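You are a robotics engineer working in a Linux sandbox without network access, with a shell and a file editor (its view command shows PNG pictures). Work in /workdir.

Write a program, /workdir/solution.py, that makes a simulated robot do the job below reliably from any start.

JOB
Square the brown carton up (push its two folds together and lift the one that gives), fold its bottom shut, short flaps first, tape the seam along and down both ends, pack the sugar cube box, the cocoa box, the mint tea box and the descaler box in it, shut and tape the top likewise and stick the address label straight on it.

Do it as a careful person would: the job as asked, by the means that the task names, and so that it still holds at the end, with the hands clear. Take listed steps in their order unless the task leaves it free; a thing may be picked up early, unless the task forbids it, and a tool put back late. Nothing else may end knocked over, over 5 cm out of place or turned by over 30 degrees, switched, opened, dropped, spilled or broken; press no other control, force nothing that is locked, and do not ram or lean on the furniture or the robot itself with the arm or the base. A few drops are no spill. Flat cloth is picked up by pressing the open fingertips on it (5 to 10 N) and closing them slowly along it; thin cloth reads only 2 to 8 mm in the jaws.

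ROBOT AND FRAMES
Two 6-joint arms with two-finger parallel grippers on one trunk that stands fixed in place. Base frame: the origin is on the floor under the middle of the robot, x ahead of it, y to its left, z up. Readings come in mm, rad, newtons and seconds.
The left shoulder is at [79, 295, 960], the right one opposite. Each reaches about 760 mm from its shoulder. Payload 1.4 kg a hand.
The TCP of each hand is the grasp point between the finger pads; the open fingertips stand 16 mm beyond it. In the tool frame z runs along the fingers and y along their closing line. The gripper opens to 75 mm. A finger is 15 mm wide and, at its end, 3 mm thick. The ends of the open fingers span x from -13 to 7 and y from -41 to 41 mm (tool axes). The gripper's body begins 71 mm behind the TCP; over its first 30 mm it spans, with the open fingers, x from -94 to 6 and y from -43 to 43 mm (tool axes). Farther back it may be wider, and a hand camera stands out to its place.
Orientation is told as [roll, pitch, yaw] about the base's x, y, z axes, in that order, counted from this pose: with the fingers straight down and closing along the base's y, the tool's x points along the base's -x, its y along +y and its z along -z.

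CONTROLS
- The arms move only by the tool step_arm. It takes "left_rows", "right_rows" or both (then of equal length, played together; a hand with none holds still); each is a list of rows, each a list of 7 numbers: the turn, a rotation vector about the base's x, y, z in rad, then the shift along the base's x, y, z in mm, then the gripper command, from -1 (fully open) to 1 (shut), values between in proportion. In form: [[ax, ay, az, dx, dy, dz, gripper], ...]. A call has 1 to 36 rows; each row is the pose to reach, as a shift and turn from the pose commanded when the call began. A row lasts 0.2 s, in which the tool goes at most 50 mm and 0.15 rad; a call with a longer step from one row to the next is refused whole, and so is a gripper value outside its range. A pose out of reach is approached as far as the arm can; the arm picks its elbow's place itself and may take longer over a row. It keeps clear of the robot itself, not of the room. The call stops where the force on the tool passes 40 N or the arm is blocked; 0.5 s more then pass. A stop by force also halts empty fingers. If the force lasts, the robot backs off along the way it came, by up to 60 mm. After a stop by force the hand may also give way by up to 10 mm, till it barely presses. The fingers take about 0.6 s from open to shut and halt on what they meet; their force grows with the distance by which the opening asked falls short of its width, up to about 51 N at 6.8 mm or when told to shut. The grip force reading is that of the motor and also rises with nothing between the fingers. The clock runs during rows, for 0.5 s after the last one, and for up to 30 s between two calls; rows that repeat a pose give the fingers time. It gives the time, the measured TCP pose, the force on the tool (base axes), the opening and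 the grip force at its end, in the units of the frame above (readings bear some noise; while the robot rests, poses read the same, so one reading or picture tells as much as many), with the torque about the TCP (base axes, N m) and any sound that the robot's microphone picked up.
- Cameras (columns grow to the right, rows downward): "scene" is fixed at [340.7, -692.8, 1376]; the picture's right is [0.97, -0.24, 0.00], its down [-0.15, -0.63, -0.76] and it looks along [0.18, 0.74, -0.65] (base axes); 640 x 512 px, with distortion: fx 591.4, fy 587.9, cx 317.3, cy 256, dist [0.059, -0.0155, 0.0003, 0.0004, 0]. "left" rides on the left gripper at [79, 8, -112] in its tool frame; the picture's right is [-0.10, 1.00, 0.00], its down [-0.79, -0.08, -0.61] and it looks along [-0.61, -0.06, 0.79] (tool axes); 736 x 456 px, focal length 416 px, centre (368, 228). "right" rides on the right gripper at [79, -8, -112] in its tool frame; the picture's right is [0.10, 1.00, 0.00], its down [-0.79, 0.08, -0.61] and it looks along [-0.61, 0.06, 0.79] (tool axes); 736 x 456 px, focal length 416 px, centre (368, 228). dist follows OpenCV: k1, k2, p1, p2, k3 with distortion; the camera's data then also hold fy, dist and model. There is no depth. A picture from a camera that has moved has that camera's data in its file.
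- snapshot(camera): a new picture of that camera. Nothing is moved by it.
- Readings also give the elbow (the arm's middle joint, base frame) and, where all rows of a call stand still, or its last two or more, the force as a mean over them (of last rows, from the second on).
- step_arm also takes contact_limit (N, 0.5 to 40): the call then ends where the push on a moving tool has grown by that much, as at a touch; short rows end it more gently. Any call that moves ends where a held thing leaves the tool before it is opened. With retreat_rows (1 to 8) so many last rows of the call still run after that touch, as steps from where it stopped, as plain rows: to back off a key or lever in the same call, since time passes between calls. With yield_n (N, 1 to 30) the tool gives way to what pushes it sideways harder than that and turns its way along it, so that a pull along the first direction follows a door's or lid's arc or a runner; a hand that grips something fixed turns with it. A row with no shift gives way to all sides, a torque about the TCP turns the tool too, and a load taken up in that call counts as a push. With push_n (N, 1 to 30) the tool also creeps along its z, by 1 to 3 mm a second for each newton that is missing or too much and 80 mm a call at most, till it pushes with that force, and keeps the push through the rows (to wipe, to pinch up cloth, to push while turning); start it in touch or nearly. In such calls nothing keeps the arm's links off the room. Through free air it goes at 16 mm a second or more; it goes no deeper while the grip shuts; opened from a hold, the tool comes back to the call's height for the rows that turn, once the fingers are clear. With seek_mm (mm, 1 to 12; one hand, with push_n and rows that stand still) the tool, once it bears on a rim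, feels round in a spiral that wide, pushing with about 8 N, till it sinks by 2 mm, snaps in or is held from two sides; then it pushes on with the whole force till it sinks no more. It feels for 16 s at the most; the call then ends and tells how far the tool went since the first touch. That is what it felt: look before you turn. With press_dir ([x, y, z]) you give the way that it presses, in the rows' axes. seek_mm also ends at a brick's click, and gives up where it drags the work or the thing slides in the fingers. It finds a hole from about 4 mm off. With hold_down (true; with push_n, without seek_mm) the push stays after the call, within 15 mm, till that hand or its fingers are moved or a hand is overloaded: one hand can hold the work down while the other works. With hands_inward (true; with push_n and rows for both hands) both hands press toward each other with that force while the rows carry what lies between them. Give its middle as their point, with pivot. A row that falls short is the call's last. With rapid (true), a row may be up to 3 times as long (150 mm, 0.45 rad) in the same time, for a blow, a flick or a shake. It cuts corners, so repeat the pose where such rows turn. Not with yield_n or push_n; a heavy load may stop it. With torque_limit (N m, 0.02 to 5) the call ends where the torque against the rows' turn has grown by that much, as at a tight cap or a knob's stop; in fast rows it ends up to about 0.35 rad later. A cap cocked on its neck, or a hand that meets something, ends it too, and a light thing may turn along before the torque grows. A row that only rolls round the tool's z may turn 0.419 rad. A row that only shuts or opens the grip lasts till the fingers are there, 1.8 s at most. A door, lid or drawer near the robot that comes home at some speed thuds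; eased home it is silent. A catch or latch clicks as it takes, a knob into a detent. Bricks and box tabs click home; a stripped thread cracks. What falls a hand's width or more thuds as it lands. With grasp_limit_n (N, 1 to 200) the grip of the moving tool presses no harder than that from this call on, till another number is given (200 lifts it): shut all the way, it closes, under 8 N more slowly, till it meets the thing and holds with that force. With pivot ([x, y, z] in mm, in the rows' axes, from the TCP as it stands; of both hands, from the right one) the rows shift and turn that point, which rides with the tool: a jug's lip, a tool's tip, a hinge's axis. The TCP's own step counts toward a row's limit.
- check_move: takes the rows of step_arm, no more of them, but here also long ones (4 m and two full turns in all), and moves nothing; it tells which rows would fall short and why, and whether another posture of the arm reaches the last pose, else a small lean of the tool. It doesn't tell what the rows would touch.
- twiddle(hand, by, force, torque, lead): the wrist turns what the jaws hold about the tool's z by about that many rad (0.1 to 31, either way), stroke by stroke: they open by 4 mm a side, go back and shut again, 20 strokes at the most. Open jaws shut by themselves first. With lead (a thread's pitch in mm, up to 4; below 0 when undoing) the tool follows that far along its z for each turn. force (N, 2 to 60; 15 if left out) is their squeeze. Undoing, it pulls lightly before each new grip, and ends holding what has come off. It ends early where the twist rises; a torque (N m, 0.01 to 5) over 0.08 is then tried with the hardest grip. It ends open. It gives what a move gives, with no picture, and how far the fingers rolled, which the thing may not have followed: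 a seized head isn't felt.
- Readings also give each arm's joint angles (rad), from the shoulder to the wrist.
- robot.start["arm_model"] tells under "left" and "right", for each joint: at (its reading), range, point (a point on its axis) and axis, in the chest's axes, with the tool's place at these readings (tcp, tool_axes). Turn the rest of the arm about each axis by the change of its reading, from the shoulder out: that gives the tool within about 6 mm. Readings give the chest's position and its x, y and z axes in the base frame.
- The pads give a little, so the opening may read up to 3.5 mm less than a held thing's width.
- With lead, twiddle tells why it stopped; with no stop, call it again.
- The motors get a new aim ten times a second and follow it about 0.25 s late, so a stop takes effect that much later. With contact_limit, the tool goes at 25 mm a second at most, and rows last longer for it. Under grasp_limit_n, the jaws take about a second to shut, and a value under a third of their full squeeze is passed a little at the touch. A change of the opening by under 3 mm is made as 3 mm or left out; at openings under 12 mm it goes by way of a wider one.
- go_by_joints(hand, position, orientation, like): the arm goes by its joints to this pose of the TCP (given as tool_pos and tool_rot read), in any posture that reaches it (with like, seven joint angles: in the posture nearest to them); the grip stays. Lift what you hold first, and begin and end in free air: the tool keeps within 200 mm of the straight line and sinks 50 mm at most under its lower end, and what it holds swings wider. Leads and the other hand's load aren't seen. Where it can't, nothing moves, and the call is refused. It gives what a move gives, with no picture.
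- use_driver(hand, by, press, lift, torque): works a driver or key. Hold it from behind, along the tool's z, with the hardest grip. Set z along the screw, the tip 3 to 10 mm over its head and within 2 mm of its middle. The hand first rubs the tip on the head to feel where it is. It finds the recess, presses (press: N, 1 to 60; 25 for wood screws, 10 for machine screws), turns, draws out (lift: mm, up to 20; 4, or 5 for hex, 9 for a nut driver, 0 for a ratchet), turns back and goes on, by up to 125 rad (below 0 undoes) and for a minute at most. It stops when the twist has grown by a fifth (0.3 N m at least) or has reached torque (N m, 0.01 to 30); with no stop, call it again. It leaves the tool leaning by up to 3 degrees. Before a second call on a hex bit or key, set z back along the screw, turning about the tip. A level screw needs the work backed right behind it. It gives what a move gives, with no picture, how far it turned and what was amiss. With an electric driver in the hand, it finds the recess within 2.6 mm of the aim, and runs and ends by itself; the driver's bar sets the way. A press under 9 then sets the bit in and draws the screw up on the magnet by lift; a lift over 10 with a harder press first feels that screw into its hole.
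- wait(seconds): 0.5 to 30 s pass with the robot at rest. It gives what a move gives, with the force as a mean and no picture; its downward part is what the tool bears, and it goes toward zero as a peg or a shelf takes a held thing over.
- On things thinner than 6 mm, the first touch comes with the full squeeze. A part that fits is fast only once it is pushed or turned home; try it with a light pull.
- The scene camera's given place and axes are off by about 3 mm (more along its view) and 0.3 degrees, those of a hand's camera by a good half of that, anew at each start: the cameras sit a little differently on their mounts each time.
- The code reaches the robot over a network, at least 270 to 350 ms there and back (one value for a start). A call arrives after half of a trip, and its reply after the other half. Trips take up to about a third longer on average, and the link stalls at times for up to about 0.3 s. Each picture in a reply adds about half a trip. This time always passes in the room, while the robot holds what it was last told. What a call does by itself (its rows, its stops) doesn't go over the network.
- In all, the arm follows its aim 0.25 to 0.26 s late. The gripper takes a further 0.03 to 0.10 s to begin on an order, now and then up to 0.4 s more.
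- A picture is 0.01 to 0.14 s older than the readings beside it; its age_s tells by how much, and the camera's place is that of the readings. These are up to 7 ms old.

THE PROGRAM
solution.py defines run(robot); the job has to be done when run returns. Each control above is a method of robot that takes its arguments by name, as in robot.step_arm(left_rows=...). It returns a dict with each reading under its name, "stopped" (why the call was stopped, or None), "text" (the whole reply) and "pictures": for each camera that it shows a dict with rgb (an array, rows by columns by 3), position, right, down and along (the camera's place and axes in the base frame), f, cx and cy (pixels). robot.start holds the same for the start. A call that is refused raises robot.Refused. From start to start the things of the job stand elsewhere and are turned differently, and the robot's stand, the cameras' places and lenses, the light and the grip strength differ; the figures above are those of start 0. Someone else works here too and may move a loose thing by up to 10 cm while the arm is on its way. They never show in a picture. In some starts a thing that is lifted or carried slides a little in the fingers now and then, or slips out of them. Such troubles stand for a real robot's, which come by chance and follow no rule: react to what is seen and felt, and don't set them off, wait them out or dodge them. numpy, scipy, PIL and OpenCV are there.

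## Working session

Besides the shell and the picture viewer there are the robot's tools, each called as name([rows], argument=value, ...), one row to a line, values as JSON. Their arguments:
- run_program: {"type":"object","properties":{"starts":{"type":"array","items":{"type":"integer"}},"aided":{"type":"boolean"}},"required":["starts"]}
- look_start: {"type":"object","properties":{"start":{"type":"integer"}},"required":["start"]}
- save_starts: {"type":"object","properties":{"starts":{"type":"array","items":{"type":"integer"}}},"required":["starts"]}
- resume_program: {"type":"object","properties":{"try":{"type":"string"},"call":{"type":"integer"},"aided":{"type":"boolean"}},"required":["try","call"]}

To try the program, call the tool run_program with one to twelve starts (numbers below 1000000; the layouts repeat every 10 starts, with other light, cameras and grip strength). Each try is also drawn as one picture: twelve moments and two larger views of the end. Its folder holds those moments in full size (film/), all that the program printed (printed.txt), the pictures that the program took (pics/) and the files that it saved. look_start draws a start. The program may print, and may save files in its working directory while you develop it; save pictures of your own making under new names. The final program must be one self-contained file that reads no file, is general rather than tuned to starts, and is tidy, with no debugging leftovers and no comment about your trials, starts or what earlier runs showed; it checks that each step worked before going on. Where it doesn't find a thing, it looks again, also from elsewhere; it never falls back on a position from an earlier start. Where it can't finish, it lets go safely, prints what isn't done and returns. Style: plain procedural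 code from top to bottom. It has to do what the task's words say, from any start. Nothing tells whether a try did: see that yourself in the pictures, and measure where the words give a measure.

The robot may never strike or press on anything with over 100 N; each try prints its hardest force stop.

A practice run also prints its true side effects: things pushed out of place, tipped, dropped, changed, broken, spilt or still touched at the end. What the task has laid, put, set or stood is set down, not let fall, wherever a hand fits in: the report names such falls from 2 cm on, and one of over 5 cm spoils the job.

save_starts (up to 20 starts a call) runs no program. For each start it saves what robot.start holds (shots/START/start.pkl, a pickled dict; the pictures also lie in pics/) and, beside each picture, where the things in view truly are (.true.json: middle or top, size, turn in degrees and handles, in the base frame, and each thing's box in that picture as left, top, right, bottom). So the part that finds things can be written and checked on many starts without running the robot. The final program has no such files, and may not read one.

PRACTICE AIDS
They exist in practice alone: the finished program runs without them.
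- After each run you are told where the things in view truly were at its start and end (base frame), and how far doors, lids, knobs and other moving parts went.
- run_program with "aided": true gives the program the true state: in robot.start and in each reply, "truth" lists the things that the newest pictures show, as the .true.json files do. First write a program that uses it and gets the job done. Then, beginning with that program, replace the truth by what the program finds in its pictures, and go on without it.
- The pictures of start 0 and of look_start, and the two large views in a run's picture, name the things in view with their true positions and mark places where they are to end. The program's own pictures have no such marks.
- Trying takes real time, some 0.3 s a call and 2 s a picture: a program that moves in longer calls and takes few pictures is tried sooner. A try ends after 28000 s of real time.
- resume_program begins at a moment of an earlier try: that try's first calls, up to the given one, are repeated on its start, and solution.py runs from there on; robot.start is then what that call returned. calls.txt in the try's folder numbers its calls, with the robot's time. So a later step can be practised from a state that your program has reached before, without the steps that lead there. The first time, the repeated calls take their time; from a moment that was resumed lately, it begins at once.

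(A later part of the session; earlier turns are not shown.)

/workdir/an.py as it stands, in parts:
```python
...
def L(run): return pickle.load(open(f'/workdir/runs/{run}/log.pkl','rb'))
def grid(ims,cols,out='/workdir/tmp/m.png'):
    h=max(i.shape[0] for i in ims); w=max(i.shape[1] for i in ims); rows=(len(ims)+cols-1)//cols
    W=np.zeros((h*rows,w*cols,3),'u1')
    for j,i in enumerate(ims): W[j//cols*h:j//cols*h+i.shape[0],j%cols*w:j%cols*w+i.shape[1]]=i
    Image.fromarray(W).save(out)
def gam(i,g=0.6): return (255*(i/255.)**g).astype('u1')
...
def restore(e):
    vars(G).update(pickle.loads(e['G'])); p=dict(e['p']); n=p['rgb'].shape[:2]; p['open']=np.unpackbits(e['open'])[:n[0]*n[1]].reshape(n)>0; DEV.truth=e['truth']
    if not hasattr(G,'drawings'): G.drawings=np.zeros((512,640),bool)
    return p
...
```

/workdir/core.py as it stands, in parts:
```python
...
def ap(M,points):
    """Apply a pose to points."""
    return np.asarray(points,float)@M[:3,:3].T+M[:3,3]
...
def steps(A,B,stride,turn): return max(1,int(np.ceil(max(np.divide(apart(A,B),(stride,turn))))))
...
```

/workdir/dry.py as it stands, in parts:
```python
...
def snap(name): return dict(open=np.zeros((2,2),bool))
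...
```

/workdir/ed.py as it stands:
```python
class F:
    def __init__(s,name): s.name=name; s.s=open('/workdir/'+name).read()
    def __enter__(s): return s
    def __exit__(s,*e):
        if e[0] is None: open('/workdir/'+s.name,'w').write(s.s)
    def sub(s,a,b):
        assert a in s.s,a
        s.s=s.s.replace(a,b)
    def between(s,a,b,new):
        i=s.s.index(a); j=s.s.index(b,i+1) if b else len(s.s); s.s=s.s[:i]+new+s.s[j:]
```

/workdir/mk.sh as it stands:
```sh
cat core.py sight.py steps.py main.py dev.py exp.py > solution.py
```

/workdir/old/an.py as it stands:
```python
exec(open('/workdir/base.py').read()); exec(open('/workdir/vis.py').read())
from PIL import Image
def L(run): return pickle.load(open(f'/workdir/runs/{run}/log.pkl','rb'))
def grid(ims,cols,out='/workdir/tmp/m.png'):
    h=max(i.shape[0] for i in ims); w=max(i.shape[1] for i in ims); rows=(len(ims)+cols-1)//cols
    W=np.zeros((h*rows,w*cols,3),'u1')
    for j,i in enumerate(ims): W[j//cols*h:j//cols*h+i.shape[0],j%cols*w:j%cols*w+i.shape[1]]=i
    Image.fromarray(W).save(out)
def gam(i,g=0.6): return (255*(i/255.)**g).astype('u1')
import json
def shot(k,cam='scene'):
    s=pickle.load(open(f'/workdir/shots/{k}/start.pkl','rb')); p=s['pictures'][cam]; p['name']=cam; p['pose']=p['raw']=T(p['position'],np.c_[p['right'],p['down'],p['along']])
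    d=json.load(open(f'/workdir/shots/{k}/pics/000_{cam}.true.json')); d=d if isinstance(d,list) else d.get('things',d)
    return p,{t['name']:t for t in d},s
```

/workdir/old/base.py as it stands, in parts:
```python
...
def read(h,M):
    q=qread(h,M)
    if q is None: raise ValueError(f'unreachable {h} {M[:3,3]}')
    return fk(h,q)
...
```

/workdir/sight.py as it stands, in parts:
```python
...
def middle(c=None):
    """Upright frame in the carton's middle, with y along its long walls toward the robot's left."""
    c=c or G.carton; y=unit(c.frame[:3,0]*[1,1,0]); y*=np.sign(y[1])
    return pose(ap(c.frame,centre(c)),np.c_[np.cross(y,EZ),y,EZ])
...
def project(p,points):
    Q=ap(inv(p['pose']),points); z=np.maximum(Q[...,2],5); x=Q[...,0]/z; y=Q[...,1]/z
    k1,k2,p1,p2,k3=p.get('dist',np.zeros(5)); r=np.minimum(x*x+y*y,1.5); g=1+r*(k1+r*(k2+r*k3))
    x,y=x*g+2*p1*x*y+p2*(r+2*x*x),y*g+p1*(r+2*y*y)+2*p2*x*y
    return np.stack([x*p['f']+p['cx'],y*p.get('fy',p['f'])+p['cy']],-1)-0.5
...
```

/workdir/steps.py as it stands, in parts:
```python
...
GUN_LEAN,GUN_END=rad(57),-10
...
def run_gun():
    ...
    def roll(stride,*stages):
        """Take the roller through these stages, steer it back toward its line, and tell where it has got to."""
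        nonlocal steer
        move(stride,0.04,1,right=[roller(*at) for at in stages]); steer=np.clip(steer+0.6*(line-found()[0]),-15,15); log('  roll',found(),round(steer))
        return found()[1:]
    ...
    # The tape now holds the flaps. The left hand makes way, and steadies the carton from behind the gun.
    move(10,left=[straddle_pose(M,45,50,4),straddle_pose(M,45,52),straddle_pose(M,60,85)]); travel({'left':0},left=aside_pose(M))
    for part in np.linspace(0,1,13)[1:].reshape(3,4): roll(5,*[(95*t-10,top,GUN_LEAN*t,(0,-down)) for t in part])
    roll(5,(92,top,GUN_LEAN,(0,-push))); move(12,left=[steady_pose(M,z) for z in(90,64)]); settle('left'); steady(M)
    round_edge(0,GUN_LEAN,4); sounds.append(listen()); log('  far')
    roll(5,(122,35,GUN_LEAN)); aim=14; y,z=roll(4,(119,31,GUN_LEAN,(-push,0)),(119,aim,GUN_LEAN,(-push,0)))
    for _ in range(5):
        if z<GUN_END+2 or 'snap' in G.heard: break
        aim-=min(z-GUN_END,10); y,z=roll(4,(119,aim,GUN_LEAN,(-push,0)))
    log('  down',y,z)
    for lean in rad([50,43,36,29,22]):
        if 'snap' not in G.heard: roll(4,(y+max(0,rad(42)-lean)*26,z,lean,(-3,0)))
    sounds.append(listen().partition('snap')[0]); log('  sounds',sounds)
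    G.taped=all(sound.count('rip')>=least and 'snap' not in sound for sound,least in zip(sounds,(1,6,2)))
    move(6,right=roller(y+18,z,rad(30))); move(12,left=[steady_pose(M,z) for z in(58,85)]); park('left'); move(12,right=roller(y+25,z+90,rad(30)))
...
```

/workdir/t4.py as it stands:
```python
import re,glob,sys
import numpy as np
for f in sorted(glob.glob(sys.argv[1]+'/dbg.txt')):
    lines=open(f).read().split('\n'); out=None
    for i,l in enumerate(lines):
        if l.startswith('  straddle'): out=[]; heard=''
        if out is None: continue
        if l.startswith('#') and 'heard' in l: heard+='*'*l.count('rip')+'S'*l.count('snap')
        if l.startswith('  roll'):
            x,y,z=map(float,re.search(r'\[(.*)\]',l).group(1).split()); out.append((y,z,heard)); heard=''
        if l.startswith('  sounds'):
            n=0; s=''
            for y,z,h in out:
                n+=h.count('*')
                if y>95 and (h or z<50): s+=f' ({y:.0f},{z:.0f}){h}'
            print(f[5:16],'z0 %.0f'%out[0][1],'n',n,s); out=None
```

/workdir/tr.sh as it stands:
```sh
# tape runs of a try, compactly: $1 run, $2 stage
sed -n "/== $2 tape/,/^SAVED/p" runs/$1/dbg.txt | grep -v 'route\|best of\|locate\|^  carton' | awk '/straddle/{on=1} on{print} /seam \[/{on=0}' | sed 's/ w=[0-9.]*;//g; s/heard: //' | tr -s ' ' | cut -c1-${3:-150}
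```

```bash
cd /workdir && sed -n '/^  straddle/,/^  sounds/p' runs/136_start51/dbg.txt | tr -s ' ' | sed 's/ w=[0-9.]*;//g' | cut -c1-130 | awk '/^#/{l=$0; next} /roll/{print l " ->" $0; next} {print}' | sed -n '1,6p;18,60p'; python3 - <<'EOF'
from ed import F
with F('/workdir/steps.py') as f:
    f.sub("aim-=min(z-GUN_END,10); y,z=roll(4,(119,aim,GUN_LEAN,(-push,0)))","aim-=min(z-GUN_END,10); y,z=roll(4,(y,aim,GUN_LEAN,(-6,0))); snap('scene'); snap('right')")
EOF
sh mk.sh
```

```text
 straddle [ 1.5 48.4 44.8]
 carton ['scene'] [0. 0.] [0. 0.] seen 0.07 agree 0.00 doubt 52.0 cover 244
#220 t=601 R [ 618.7 -173.7 1071.5] e=[ 22.8 -24.1 22.7] F=[ 3.4 -3.1 -3.3] ['heard: rip'] -> roll [ -0.8 -114.4 4.9] 0
 touch [ -0.8 -114.4 4.9]
#221 t=604 R [ 620.1 -173.4 1100.4] e=[ 23.4 -24.3 13.9] F=[ 6. -3.7 -6.3] ['heard: rip, rip'] -> roll [ -1.7 -112.6 34.5] 2
#222 t=606 R [ 617.4 -171.6 1106.8] e=[ 17.5 -20. 12. ] F=[ 8.1 -4.1 -4.1]  -> roll [ 0.8 -112.9 40. ] 1
#240 t=656 R [ 322. 70.9 1067.8] e=[ 4.9 -2.1 34.4] F=[-1.7 -3.2 -1.2]  -> roll [ 3.9 95.2 58.8] 4
#241 t=657 R [ 314.5 74.9 1067.7] e=[ 3.2 0.1 33.9] F=[3.2 3.5 0.8]  -> roll [ 3.9 103.4 58.7] 2
#242 t=659 R [ 304.1 79.3 1064.3] e=[ 0.4 1.1 29.7] F=[ 0.8 2.4 -2.8]  -> roll [ 1.6 118.2 51.1] 1
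 far
#243 t=660 R [ 296.5 84.4 1049.7] e=[-1.4 -1.4 7.3] F=[ 0.1 -0.9 -1.2]  -> roll [ 1.6 123.4 40.5] 0
#244 t=664 R [ 302.6 79.5 1028.7] e=[-16.5 17.2 12.5] F=[-2.6 2.8 -0.1] ['heard: rip'] -> roll [ -1.4 113.2 22.5] 1
#245 t=666 R [ 302.7 79.5 1019.5] e=[-16.9 16.7 13.4] F=[-4.8 1.6 -1.4]  -> roll [ -0.9 113.2 13.1] 2
#246 t=668 R [ 303.3 80.3 1009.3] e=[-16.6 17.1 13.3] F=[-3.6 3.7 -0.6]  -> roll [ -0.1 113.1 3.1] 2
#247 t=669 R [ 303.2 79.8 1000.9] e=[-16.7 16.7 15. ] F=[-5.1 3.2 -1. ]  -> roll [ -0.1 113. -5.6] 2
#248 t=671 R [303.1 79.5 995.6] e=[-16.8 16.4 14.1] F=[-3.8 2.9 -0.9]  -> roll [ -0.3 112.9 -10.9] 2
 down 112.90887825396084 -10.88217327022457
#249 t=674 R [ 317.6 69.2 1015.1] e=[-13.4 11.8 4.3] F=[-2.3 2.9 -7.4]  -> roll [ 2. 114. -9.6] 1
#250 t=676 R [ 330.8 56.3 1031.4] e=[-14.3 11.8 5.2] F=[-4.9 2.2 -8. ]  -> roll [ 2.7 114. -7.2] -1
#251 t=678 R [ 343.4 45. 1045.1] e=[-14.8 12.7 5.6] F=[-2.6 3.4 -7.6] ['heard: snap'] -> roll [ 2.2 116.3 -4.6] -2
 sounds [' rip, rip rip', ' rip rip rip rip, rip rip, rip rip, rip', ' rip ']Traceback (most recent call last):
  File "<stdin>", line 2, in <module>
  File "/workdir/ed.py", line 2, in __init__
    def __init__(s,name): s.name=name; s.s=open('/workdir/'+name).read()
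                                           ~~~~^^^^^^^^^^^^^^^^^^
FileNotFoundError: [Errno 2] No such file or directory: '/workdir//workdir/steps.py'
```

resume_program(try="126_start51", call=192, aided=true)

```text
start 51: the program ran to its end; ended at 743 s after 77 calls; force stops 0; side effects: none; picture: runs/137_start51/film.png
truly, at the start (base frame, mm): sugar cube box middle [404.0, 217.0, 768.0], turned -25.0 degrees; brown carton inside top [485.0, 19.0, 828.0], turned -111.0 degrees; cocoa box middle [395.0, 318.0, 770.0], turned 11.0 degrees; mint tea box middle [541.0, 225.0, 770.0], turned 28.0 degrees; descaler box middle [549.0, 333.0, 765.0], turned -4.0 degrees; address label middle [646.0, 282.0, 825.0], turned -89.0 degrees; brown carton back bottom flap middle [390.0, -106.0, 761.0], turned to 0.0 degrees (shut 90.0, open 0.0); brown carton right bottom flap middle [383.0, -135.0, 754.0], turned to -0.0 degrees (shut 90.0, open 0.0); brown carton front bottom flap middle [443.0, 34.0, 752.0], turned to 0.0 degrees (shut 90.0, open 0.0); brown carton left bottom flap middle [458.0, 61.0, 758.0], turned to 0.0 degrees (shut 90.0, open 0.0); brown carton back wall middle [473.0, -137.0, 761.0], turned to 178.0 degrees (shut 90.0, open 0.0); brown carton right wall middle [463.0, -166.0, 754.0], turned to 2.0 degrees (shut 90.0, open 0.0); brown carton left wall middle [537.0, 31.0, 758.0], turned to 2.0 degrees (shut 90.0, open 0.0); brown carton back top flap middle [556.0, -169.0, 761.0], turned to 0.0 degrees (shut 90.0, open 0.0); brown carton right top flap middle [542.0, -196.0, 754.0], turned to -0.0 degrees (shut 90.0, open 0.0); brown carton front top flap middle [610.0, -29.0, 752.0], turned to 0.0 degrees (shut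 90.0, open 0.0)
truly, at the end (base frame, mm): brown carton middle [444.0, -158.0, 876.0], turned -36.0 degrees; sugar cube box middle [404.0, 217.0, 768.0], turned -25.0 degrees; brown carton inside top [489.0, -96.0, 921.0], turned -36.0 degrees; cocoa box middle [395.0, 318.0, 770.0], turned 11.0 degrees; mint tea box middle [541.0, 225.0, 770.0], turned 28.0 degrees; descaler box middle [549.0, 333.0, 765.0], turned -4.0 degrees; address label middle [646.0, 282.0, 825.0], turned -89.0 degrees; teal t-shirt middle [488.0, 592.0, 799.0], its own corners (two of the hem, then the upper outer ends) [[495.0, 500.0, 758.0], [470.0, 603.0, 757.0], [612.0, 512.0, 767.0], [428.0, 525.0, 756.0]], the middle of its top edge [519.0, 701.0, 759.0], 12% lying open; kit crate middle [510.0, 601.0, 792.0], turned 0.0 degrees; red tape gun middle [514.0, -389.0, 779.0], turned 50.0 degrees
truly, parts that move: brown carton back bottom flap turns from 90 (shut) to 0 (open) degrees: 0 at the start, 0 to 90.5 on the way, 90.5 at the end; brown carton right bottom flap turns from 90 (shut) to 0 (open) degrees: -0 at the start, -0 to 98.9 on the way, 98.8 at the end; brown carton front bottom flap turns from 90 (shut) to 0 (open) degrees: 0 at the start, 0 to 90.5 on the way, 90.3 at the end; brown carton left bottom flap turns from 90 (shut) to 0 (open) degrees: 0 at the start, 0 to 98.3 on the way, 98.2 at the end; brown carton back wall turns from 90 (shut) to 0 (open) degrees: 178 at the start, 92.5 to 178 on the way, 92.6 at the end; brown carton right wall turns from 90 (shut) to 0 (open) degrees: 2 at the start, 2 to 87.5 on the way, 87.4 at the end; brown carton left wall turns from 90 (shut) to 0 (open) degrees: 2 at the start, 2 to 87.4 on the way, 87.4 at the end; brown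 carton back top flap turns from 90 (shut) to 0 (open) degrees: 0 at the start, 0 to 0.9 on the way, 0.9 at the end
```

```bash
cd /workdir && python3 t4.py 'runs/137*'; grep 'tail' runs/137*/dbg.txt; cat > t6.py <<'EOF'
exec(open('an.py').read()); import sys
E=L(sys.argv[1]); k=[i for i,e in enumerate(E) if e['p']['name']=='right' and E[i-1]['p']['name']=='scene' and E[i-1]['n']==e['n']-1][-4:]; ims=[]
for i in (k[0],k[-1]):
    p=restore(E[i-1]); c=project(p,ap(middle(),[0,120,50])).astype(int); im=gam(p['rgb'])[max(0,c[1]-76):c[1]+76,max(0,c[0]-100):c[0]+100]
    ims+=[cv2.resize(im,None,fx=3,fy=3,interpolation=cv2.INTER_CUBIC),gam(E[i]['p']['rgb'])]
grid(ims,2)
EOF
python3 t6.py 137_start51
```

```text
137_start51 z0 6 n 14  (120,50) (123,43) (112,26)* (113,15) (113,6) (112,-3) (113,-10) (114,-5) (114,-4) (116,-1)S
  tail [1.  1.  1.  1.  0.8 0.  0.  0.  0.  0.  0.  0.  0.  0.  0.  0.  0.  0.  0. ]
  far tail 24
Traceback (most recent call last):
  File "/workdir/t6.py", line 3, in <module>
    for i in (k[0],k[-1]):
              ~^^^
IndexError: list index out of range
```

```bash
cd /workdir && python3 - <<'EOF'
from ed import F
with F('steps.py') as f:
    f.sub("aim-=min(z-GUN_END,10); y,z=roll(4,(119,aim,GUN_LEAN,(-push,0)))","aim-=min(z-GUN_END,10); y,z=roll(4,(y,aim,GUN_LEAN,(-6,0))); snap('scene'); snap('right')")
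EOF
sh mk.sh
```

```text
(no output)
```

resume_program(try="126_start51", call=192, aided=true)

```text
start 51: the program ran to its end; ended at 750 s after 88 calls; force stops 0; side effects: none; picture: runs/138_start51/film.png
truly, at the start (base frame, mm): sugar cube box middle [404.0, 217.0, 768.0], turned -25.0 degrees; brown carton inside top [485.0, 19.0, 828.0], turned -111.0 degrees; cocoa box middle [395.0, 318.0, 770.0], turned 11.0 degrees; mint tea box middle [541.0, 225.0, 770.0], turned 28.0 degrees; descaler box middle [549.0, 333.0, 765.0], turned -4.0 degrees; address label middle [646.0, 282.0, 825.0], turned -89.0 degrees; brown carton back bottom flap middle [390.0, -106.0, 761.0], turned to 0.0 degrees (shut 90.0, open 0.0); brown carton right bottom flap middle [383.0, -135.0, 754.0], turned to -0.0 degrees (shut 90.0, open 0.0); brown carton front bottom flap middle [443.0, 34.0, 752.0], turned to 0.0 degrees (shut 90.0, open 0.0); brown carton left bottom flap middle [458.0, 61.0, 758.0], turned to 0.0 degrees (shut 90.0, open 0.0); brown carton back wall middle [473.0, -137.0, 761.0], turned to 178.0 degrees (shut 90.0, open 0.0); brown carton right wall middle [463.0, -166.0, 754.0], turned to 2.0 degrees (shut 90.0, open 0.0); brown carton left wall middle [537.0, 31.0, 758.0], turned to 2.0 degrees (shut 90.0, open 0.0); brown carton back top flap middle [556.0, -169.0, 761.0], turned to 0.0 degrees (shut 90.0, open 0.0); brown carton right top flap middle [542.0, -196.0, 754.0], turned to -0.0 degrees (shut 90.0, open 0.0); brown carton front top flap middle [610.0, -29.0, 752.0], turned to 0.0 degrees (shut 90.0, open 0.0)
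truly, at the end (base frame, mm): brown carton middle [490.0, -197.0, 876.0], turned -29.0 degrees; sugar cube box middle [404.0, 217.0, 768.0], turned -25.0 degrees; brown carton inside top [527.0, -130.0, 921.0], turned -29.0 degrees; cocoa box middle [395.0, 318.0, 770.0], turned 11.0 degrees; mint tea box middle [541.0, 225.0, 770.0], turned 28.0 degrees; descaler box middle [549.0, 333.0, 765.0], turned -4.0 degrees; address label middle [646.0, 282.0, 825.0], turned -89.0 degrees; teal t-shirt middle [488.0, 592.0, 799.0], its own corners (two of the hem, then the upper outer ends) [[495.0, 500.0, 758.0], [470.0, 603.0, 757.0], [612.0, 512.0, 767.0], [428.0, 525.0, 756.0]], the middle of its top edge [519.0, 701.0, 759.0], 12% lying open; kit crate middle [510.0, 601.0, 792.0], turned 0.0 degrees; red tape gun middle [522.0, -390.0, 779.0], turned 51.0 degrees
truly, parts that move: brown carton back bottom flap turns from 90 (shut) to 0 (open) degrees: 0 at the start, 0 to 90.5 on the way, 90.4 at the end; brown carton right bottom flap turns from 90 (shut) to 0 (open) degrees: -0 at the start, -0 to 98.9 on the way, 98.7 at the end; brown carton front bottom flap turns from 90 (shut) to 0 (open) degrees: 0 at the start, 0 to 90.5 on the way, 90.4 at the end; brown carton left bottom flap turns from 90 (shut) to 0 (open) degrees: 0 at the start, 0 to 98.3 on the way, 98.3 at the end; brown carton back wall turns from 90 (shut) to 0 (open) degrees: 178 at the start, 92.5 to 178 on the way, 92.6 at the end; brown carton right wall turns from 90 (shut) to 0 (open) degrees: 2 at the start, 2 to 87.5 on the way, 87.4 at the end; brown carton left wall turns from 90 (shut) to 0 (open) degrees: 2 at the start, 2 to 87.4 on the way, 87.4 at the end; brown carton back top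 flap turns from 90 (shut) to 0 (open) degrees: 0 at the start, 0 to 0 on the way, 0 at the end
```

```bash
cd /workdir && python3 t4.py 'runs/138*'; grep 'tail' runs/138*/dbg.txt; python3 t6.py 138_start51
```

```text
138_start51 z0 4 n 14  (124,46) (125,40) (111,22)* (101,12)
  tail [1.  1.  1.  1.  0.7 0.  0.  0.  0.  0.  0.  0.  0.  0.  0.  0.  0.  0.  0. ]
  far tail 24
```

View /workdir/tmp/m.png

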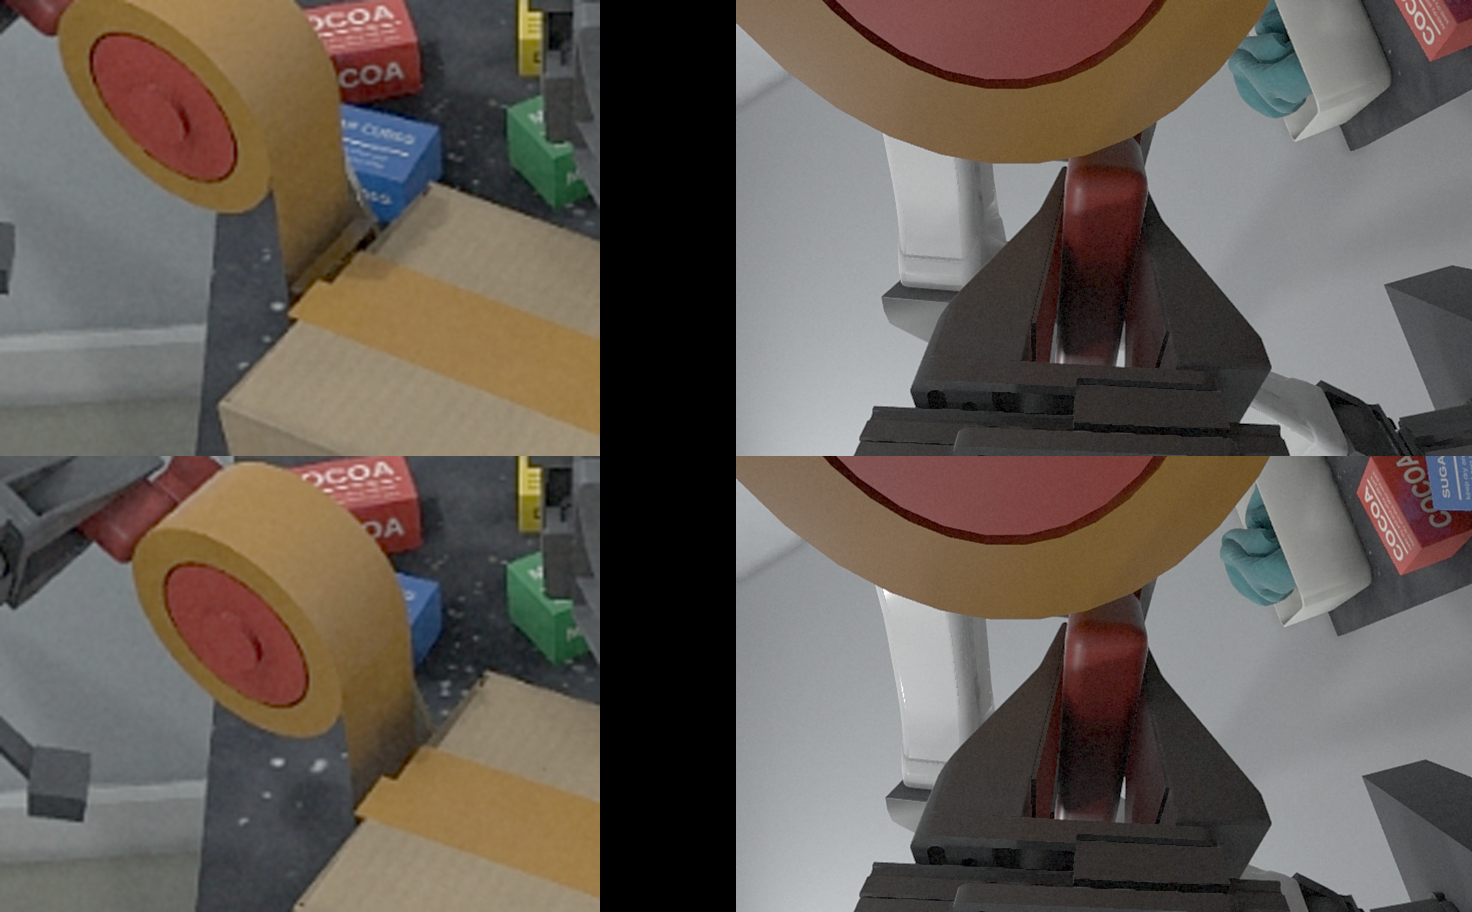

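```bash
cd /workdir; grep -n "^def " steps.py | head -100; sed -n 395,520p steps.py
```

```text
3:def best(options,ratings):
17:def surroundings(*spared):
20:def reachable(h,*poses):
22:def fitness(h,w,poses,points):
26:def spaced(slabs,points,gap=15): return(slab_gap(points,[s])/gap for s in slabs)
27:def places(x,y,z,headings):
32:def ways(stages):
35:def expect(*states):
38:def hold(h,name,grasp,balls):
41:def release(h):
43:def lay(h,place):
48:def review(*states):
55:def pin_pose(C,y,z): return tip(ap(C,[30,y,z]),facing(azimuth(C[:3,1])-0.3,0.85,-PI/2))
56:def bend_pose(C,skew,lean,force=0.):
61:def square_place():
76:def fold_pose(h,C,u,z,lean,inward=0.,down=0.):
83:def fold_lean(h,points,*parts):
90:def fold_leans(C,goal,points):
94:def take_folds(goal):
118:def check_folds(least):
122:def leave_folds(goal):
125:def skid_spot(h,M): return ap(M,[0,SIDE[h]*95,0])*[1,1,0]+EZ*(TABLE+3*CARD)
126:def skid_pose(h,M,z=0.,force=(0,0,0)): return press(h,tip(skid_spot(h,M)+EZ*z,facing(-0.6*SIDE[h],0.5),NAIL),force,NAIL)
127:def skid(M,N):
134:def lift_fold(goal,force):
148:def open_folds():
161:def overbend():
178:def shove_point(h): return np.array([0,SIDE[h]*108,8 if middle()[2,3]>TABLE+65 else 28])
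179:def shove_pose(h,M,posture,force=0.,off=0.):
182:def shove_postures(h,M,N):
194:def shove(M,N):
201:def drag(M,N):
214:def slide(N,slack=1.):
225:def station(options,ratings):
234:def clamp_pose(h,M,turned,grab,out=0.,force=0.):
239:def tumble_way(M,N):
245:def tumble(to_lie):
265:def stand_pose(M,N,t,back=0.):
269:def stand_fitness(M,N,points):
272:def stand_up():
284:def pinch_card(h):
288:def short_flap_pose(h,M,R,angle,force=0.,off=0.,radius=60,face=1):
292:def splay_pose(h,M,lean,out,force=0.,off=0.,radius=64):
297:def splay_fitness(h,M,lean,points): return fitness(h,0,(splay_pose(h,M,lean,*at) for at in((0,0,16,100),(0.5,3),(1.2,4),(SPLAY[h],4.5))),points)
298:def splay_leans(M,points):
307:def splay():
319:def fold_postures(h,M,keys):
333:def fold_short(farthest):
348:def roll_pose(M,side,angle,back=0.,force=0.):
352:def keep_pose(M,z,force=0.): return press('right',tip(ap(M,[-24,0,z]),M[:3,:3]@facing(0,0.4),NAIL),-EZ*force)
353:def fold_long(side):
373:def carry_grasp(tilt=35): return pose([-190-tilt*0.186,32.5,-7],Ry(-rad(tilt))@DOWN)
374:def take_gun(grasp):
380:def gun_fitness(place,grasps,points): return fitness('right',50,(shift(place@grasp,EZ*z) for grasp in grasps for z in(0,70)),points)
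381:def carry_gun(place):
386:def turn_gun():
394:def return_gun():
399:def gun_pose(M,y,z,lean):
403:def roller_pose(M,grasp,y,z,lean,force=(0,0)): return press('right',gun_pose(M,y,z,lean)@grasp,M[:3,:3]@np.r_[0,force],inv(grasp)[:3,3])
404:def straddle_pose(M,y,z,force=0.): return press('left',tip(ap(M,[0,y,z]),M[:3,:3]@facing(-PI/2,0.55),NAIL),-EZ*force)
405:def aside_pose(M): return toward('left',tip(ap(M,[100,30,100]),facing(-PI/2,1.1)),M[:3,0]*40)
406:def steady_pose(M,z,force=0.): return press('left',tip(ap(M,[45,-25,z]),facing(-1.6,1.28)),-EZ*force)
407:def steady(M):
412:def gun_gap(P,guns):
418:def place_for_taping():
431:def sight_gun():
438:def straddle(M):
444:def run_gun():
491:def far_tail():
496:def tape():
507:def box_grasp(name):
509:def stow_pose(M,name,x,y,z,lean=0.):
513:def stow_way(name):
516:def pack_places(c):
526:def grasp_fitness(name,P,points): return fitness('left',G.sizes[name][1]+16,(P@pose([0,0,-back]) for back in(0,25,50)),points)
527:def take_box(name,grasp):
535:def free_box(name):
547:def pack(name):
561:def label_pose(M,height,force=0.):
565:def dab_pose(M,x,y,height,force=0.): return press('right',tip(ap(M,[x,y,52.1+height]),M[:3,:3]@facing(0.4,0.6),NAIL),-EZ*force)
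566:def peel_label():
574:def stick_label():
    home=G.homes['tape gun']
    if alike(G.things['tape gun'],home,15,0.1): return
    carry_gun(home); park(); find('tape gun')
    require(alike(G.things['tape gun'],home,25,0.17),'the tape gun is not back in its place')
def gun_pose(M,y,z,lean):
    """The gun with its roller at (y, z) over the carton's seam and its handle leaning toward the left end."""
    x=-EZ*np.cos(lean)-EY*np.sin(lean); up=EZ*np.sin(lean)-EY*np.cos(lean)
    return M@pose([0,y,z],np.c_[x,up,np.cross(x,up)])
def roller_pose(M,grasp,y,z,lean,force=(0,0)): return press('right',gun_pose(M,y,z,lean)@grasp,M[:3,:3]@np.r_[0,force],inv(grasp)[:3,3])
def straddle_pose(M,y,z,force=0.): return press('left',tip(ap(M,[0,y,z]),M[:3,:3]@facing(-PI/2,0.55),NAIL),-EZ*force)
def aside_pose(M): return toward('left',tip(ap(M,[100,30,100]),facing(-PI/2,1.1)),M[:3,0]*40)
def steady_pose(M,z,force=0.): return press('left',tip(ap(M,[45,-25,z]),facing(-1.6,1.28)),-EZ*force)
def steady(M):
    """Bear down on the carton: harder while it is empty, and less hard where the arm counts that as being blocked."""
    for force in np.array([1,0.8,0.6])*(12 if M[2,3]>TABLE+100 else 8):
        try: move(8,hold=1,left=[steady_pose(M,58),steady_pose(M,58,force)]); return
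        except Trouble: continue
def gun_gap(P,guns):
    """Least distance from the left arm, with its hand at P, to the gun in any of these poses."""
    if room('left',P)<0: return -99.
    return min(balls_gap(links('left',angles('left',P)),np.c_[ap(gun,GUN_BALLS[:,:3]),GUN_BALLS[:,3]]) for gun in guns)
# How far the gun leans as it runs down the far end, and how low its roller gets there.
GUN_LEAN,GUN_END=rad(57),-10
def place_for_taping():
    """Bring the carton to where the long flaps can be rolled down and the seam taped."""
    points=surroundings(); others=surroundings('tape gun'); on_flaps=middle()[2,3]>TABLE+100
    def ratings(M):
        yield reachable('right',roller_pose(M,TAPE_GRASP,121,1,GUN_LEAN,(-5,0)))*3
        yield reachable('left',steady_pose(M,58,12)); yield (gun_gap(steady_pose(M,58),[gun_pose(M,y,58,GUN_LEAN) for y in(92,123)])+8)/22
        if on_flaps: yield max(reachable('right',shove_pose('right',M,(-1.2,tilt),7),shove_pose('right',M,(-1.2,tilt),0,25)) for tilt in(0.7,0.9,1.15))
        guns=[gun_pose(M,*at) for at in((-150,16,0),(-119,6,0),(-100,64,0),(92,64,GUN_LEAN),(121,1,GUN_LEAN),(139,1,rad(30)))]
        yield from fitness('right',22,[P@TAPE_GRASP for P in guns]+[keep_pose(M,90)],others)
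        yield from fitness('left',40,[steady_pose(M,52),aside_pose(M),straddle_pose(M,45,118),straddle_pose(M,45,52,13)],points)
        yield from fitness('left',40,(roll_pose(M,side,a,back) for side in(1,-1) for a,back in((0,50),(0,0),(rad(78),0),(rad(47),60))),points)
        yield from spaced(panels(placed(M)),points); yield from spaced([part for P in guns for part in ap(P,GUN_SOLIDS)],others,12)
    station(places(505,-100,middle()[2,3],[140,145,135,150,130]),ratings)
def sight_gun():
    """The grasp by which the right hand truly holds the gun, from where the left camera sees the tape over its roller."""
    grasp=G.held['right'].grasp; p=snap('left'); p['open']=arm_shadow(p,'left',joints('left'))==0; p=without(p,panels(G.carton))
    across=np.arange(-60,61); pixels=project(p,ap(here('right')@inv(grasp),[[(x,-10,z) for z in across] for x in range(-60,1,4)]))
    profile=(lookup(p['open'],pixels)*(lookup(coloured(p,'tape'),pixels)-0.5)).mean(0); score=np.convolve(profile,np.ones(49),'same')
    log('  gun aside',across[score.argmax()],'score %.1f'%score.max())
    return shift(grasp,-EZ*(across[score.argmax()] if score.max()>5 else 4))
def straddle(M):
    """Hold both long flaps down with the left hand, one under each finger."""
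    move(10,left=straddle_pose(M,45,100)); settle('left')
    for z,force,opening in((88,1,66),(78,4,60),(68,7,52),(60,9,44),(54,11,38),(52,13,34)): move(8,openings={'left':opening},left=straddle_pose(M,45,z,force))
    held=ap(inv(M)@here('left'),NAIL); log('  straddle',held); require(held[2]<60,'the long flaps do not go down')
    see_carton(*G.outcomes,retreat=False)
def run_gun():
    """Hold the long flaps down, run the gun up one end, along the seam and down the other end, and cut."""
    M=middle(); grasp=G.held['right'].grasp; push=5; down=8; tail=6; line=steer=0.
    def roller(*at): return roller_pose(shift(M,M[:3,0]*(line+steer)),grasp,*at)
    def found(): return ap(inv(M)@here('right'),inv(grasp)[:3,3])
    def roll(stride,*stages):
        """Take the roller through these stages, steer it back toward its line, and tell where it has got to."""
        nonlocal steer
        move(stride,0.04,1,right=[roller(*at) for at in stages]); steer=np.clip(steer+0.6*(line-found()[0]),-15,15); log('  roll',found(),round(steer))
        return found()[1:]
    def round_edge(start,lean,depth):
        """Feel the roller on round an edge until it is this deep under the face that it leaves, whose angle from upright is start."""
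        def normal(a): return np.array([np.sin(a),np.cos(a)])
        place=first=found()[1:]; lead=6
        for _ in range(18):
            sunk=(first-place)@normal(start)
            if sunk>depth: return place
            a=start+np.arccos(np.clip(1-(sunk-1)/17,0,1)); onward=normal(a+PI/2)
            before,place=place,roll(8,(*(place+lead*onward),lean,0.5*onward-3.5*normal(min(a+0.3*(sunk>3),start+PI/2))))
            lead=lead+4 if(place-before)@onward<2.5 else 6
        raise Trouble('the roller does not go round an edge')
    expect(folded(upper_flaps(G.carton),SHUT))
    travel({'left':68},right=toward('right',roller(-140,60,0),EZ*45),left=straddle_pose(M,45,118)); grasp=sight_gun()
    move(15,right=[roller(-150,z,0) for z in(60,tail+10)]); confirm_carton(); straddle(M); M=middle(); listen()
    # The tape rips off its roll as long as it is being laid, and snaps where it parts.
    for line,force in((0,push),(0,6.5),(11,6),(-11,6)):
        steer=0.; move(10,right=roller(-128,tail,0)); settle('right',point=inv(grasp)[:3,3])
        roll(4,(-119,tail,0),*[(-119,tail,0,(force,0))]*2); log('  touch',found())
        if 'rip' in listen(): break
    else: raise Trouble('the tape does not catch on the carton')
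    roll(4,(-119,42,0,(push,0))); top=round_edge(-PI/2,0,20)[1]; sounds=[listen()]
    for y in(-70,-40,-10): roll(5,(y,top,0,(0,-down)))
    # The tape now holds the flaps. The left hand makes way, and steadies the carton from behind the gun.
    move(10,left=[straddle_pose(M,45,50,4),straddle_pose(M,45,52),straddle_pose(M,60,85)]); travel({'left':0},left=aside_pose(M))
    for part in np.linspace(0,1,13)[1:].reshape(3,4): roll(5,*[(95*t-10,top,GUN_LEAN*t,(0,-down)) for t in part])
    roll(5,(92,top,GUN_LEAN,(0,-push))); move(12,left=[steady_pose(M,z) for z in(90,64)]); settle('left'); steady(M)
    round_edge(0,GUN_LEAN,4); sounds.append(listen()); log('  far')
    roll(5,(122,35,GUN_LEAN)); aim=14; y,z=roll(4,(119,31,GUN_LEAN,(-push,0)),(119,aim,GUN_LEAN,(-push,0)))
    for _ in range(5):
        if z<GUN_END+2 or 'snap' in G.heard: break
        aim-=min(z-GUN_END,10); y,z=roll(4,(y,aim,GUN_LEAN,(-6,0))); snap('scene'); snap('right')
    log('  down',y,z)
    for lean in rad([50,43,36,29,22]):
        if 'snap' not in G.heard: roll(4,(y+max(0,rad(42)-lean)*26,z,lean,(-3,0)))
    sounds.append(listen().partition('snap')[0]); log('  sounds',sounds)
    G.taped=all(sound.count('rip')>=least and 'snap' not in sound for sound,least in zip(sounds,(1,6,2)))
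    move(6,right=roller(y+18,z,rad(30))); move(12,left=[steady_pose(M,z) for z in(58,85)]); park('left'); move(12,right=roller(y+25,z+90,rad(30)))
def far_tail():
    """How far the left camera sees the tape go down the carton's far end."""
    M=middle(); p=overlook('left',ap(M,[0,108,20]),230,0,0.7); require(p is not None,'the end of the carton cannot be looked at'); park()
    strips=[share(p,'tape',[ap(M,block((-12,108,z),(12,108.2,z+4)))]) for z in range(44,-30,-4)]; log('  tail',np.array(strips))
    return 4+4*np.sum(np.greater(strips,0.4))
def tape():
    """Tape the seam at the upper end of the carton, and see that the tape lies on it."""
    if not G.taped:
        turn_gun(); place_for_taping(); take_gun(TAPE_GRASP); run_gun(); lay('right',G.held['right'].source)
    review(folded(upper_flaps(G.carton),SHUT)); scene=snap('scene'); whole,G.taped=G.taped,False
    seam=[share(scene,'tape',[ap(middle(),block((-12,y,52),(12,y+15,52.2)))]) for y in range(-97,90,15)]; log('  seam',np.array(seam)); log('  far tail',far_tail())
    require(whole,'the tape did not run off in one piece'); require(min(seam)>0.3,'the tape does not cover the seam')

#### Packing
# For each box: its place in the carton, and the tilt of the hand that brings it.
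SLOTS={'sugar cube box':(-31,48,0.06),'cocoa box':(31,48,0.06),'mint tea box':(31,-48,0.41),'descaler box':(-31,-48,0.41)}
def box_grasp(name):
    _,y,tilt=SLOTS[name]; return pose([6*np.sign(y),0,G.sizes[name][2]/2-3],facing(0,tilt))
def stow_pose(M,name,x,y,z,lean=0.):
    """The hand with a box whose lowest edge is at height z over (x, y) of the carton, leaning away from the long wall."""
    size=G.sizes[name]; pitch=max(0,np.interp(z,[-15,15,70],[0,0.2,0.4])-SLOTS[name][2])
    return M@pose([x,y,z+size[2]/2+size[1]/2*abs(np.sin(lean))],Rz(-PI/2)@Rx(lean)@Ry(-pitch))@box_grasp(name)
def stow_way(name):
    x,y,_=SLOTS[name]; lean=0.24*np.sign(x)
    return [(0,110,108),(0,0.6*y,70),(0.9*x,y,15,lean),(x,y,-12,lean),(x,y,-48,lean)]
def pack_places(c):
    """Places for the standing carton c, rated by whether all slots are within reach and its splayed flaps leave the boxes free."""
    points=surroundings(); c=folded(upper_flaps(c)[2:],[-0.6*SPLAY[h] for h in SIDE],c)
    picks=[shift(G.things[name]@box_grasp(name),EZ*z) for name in BOXES if name in G.things for z in(0,50)]
    def ratings(M):
```

```bash
cd /workdir; cat exp.py; cat t4.py; cat t3.py; wc -l core.py sight.py steps.py main.py dev.py
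```

```text
import glob
CASES={'126_start5*/st_8':9}; LAST=99; RETRY=0
def run(robot):
    DEV.keep=1; first=0; last=LAST
    try:
        if robot.start['clock']>5:
            found={p[14:-4]:v for k,v in CASES.items() for p in glob.glob('/workdir/runs/'+k+'.pkl')}
            def unlike(k):
                r=pickle.load(open('/workdir/runs/'+k+'.pkl','rb'))[1]['last']
                return abs(r['clock']-robot.start['clock'])/3+sum(norm(np.subtract(r[h+'_tool_pos'],robot.start[h+'_tool_pos'])) for h in SIDE)
            case=min(found,key=unlike); load(robot,case); log('CASE',case,unlike(case)); first=int(case.split('_')[-1])+1; last=found[case]; hook(case)
        else: begin(Spy(robot))
        for i,(name,step,*args) in list(enumerate(JOB))[first:last+1]:
            DEV.stage=i; log('==',i,name,'%.0fs'%time.process_time(),time.strftime('%H:%M:%S'))
            if not RETRY: step(*args)
            elif not attempt(name,step,args): attempt('free the hands',free_hands,()); break
            save(str(i))
        log('== END',time.strftime('%H:%M:%S'))
    except Exception: log(traceback.format_exc(limit=-4))
    dump()
def hook(case): pass
import re,glob,sys
import numpy as np
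for f in sorted(glob.glob(sys.argv[1]+'/dbg.txt')):
    lines=open(f).read().split('\n'); out=None
    for i,l in enumerate(lines):
        if l.startswith('  straddle'): out=[]; heard=''
        if out is None: continue
        if l.startswith('#') and 'heard' in l: heard+='*'*l.count('rip')+'S'*l.count('snap')
        if l.startswith('  roll'):
            x,y,z=map(float,re.search(r'\[(.*)\]',l).group(1).split()); out.append((y,z,heard)); heard=''
        if l.startswith('  sounds'):
            n=0; s=''
            for y,z,h in out:
                n+=h.count('*')
                if y>95 and (h or z<50): s+=f' ({y:.0f},{z:.0f}){h}'
            print(f[5:16],'z0 %.0f'%out[0][1],'n',n,s); out=None
exec(open('an.py').read()); import sys
E=[e for e in L(sys.argv[1]) if e['p']['name']!='scene']; ims=[]
for e in E:
    p=restore(e); M=middle(); im=gam(p['rgb'])
    for s in(1,-1):
        for z in(52,32,12,-8):
            a,b=project(p,ap(M,[[-40,108*s,z],[-30,108*s,z]])); cv2.line(im,a.astype(int).tolist(),b.astype(int).tolist(),(0,255,0),1)
        print(p['name'],s,np.array([share(p,'tape',[ap(M,block((-12,108*s,z),(12,108.2*s,z+6)))]) for z in range(44,-20,-6)]))
    ims.append(im)
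grid(ims,2)
  306 core.py
  396 sight.py
  587 steps.py
   59 main.py
   60 dev.py
 1408 total
```

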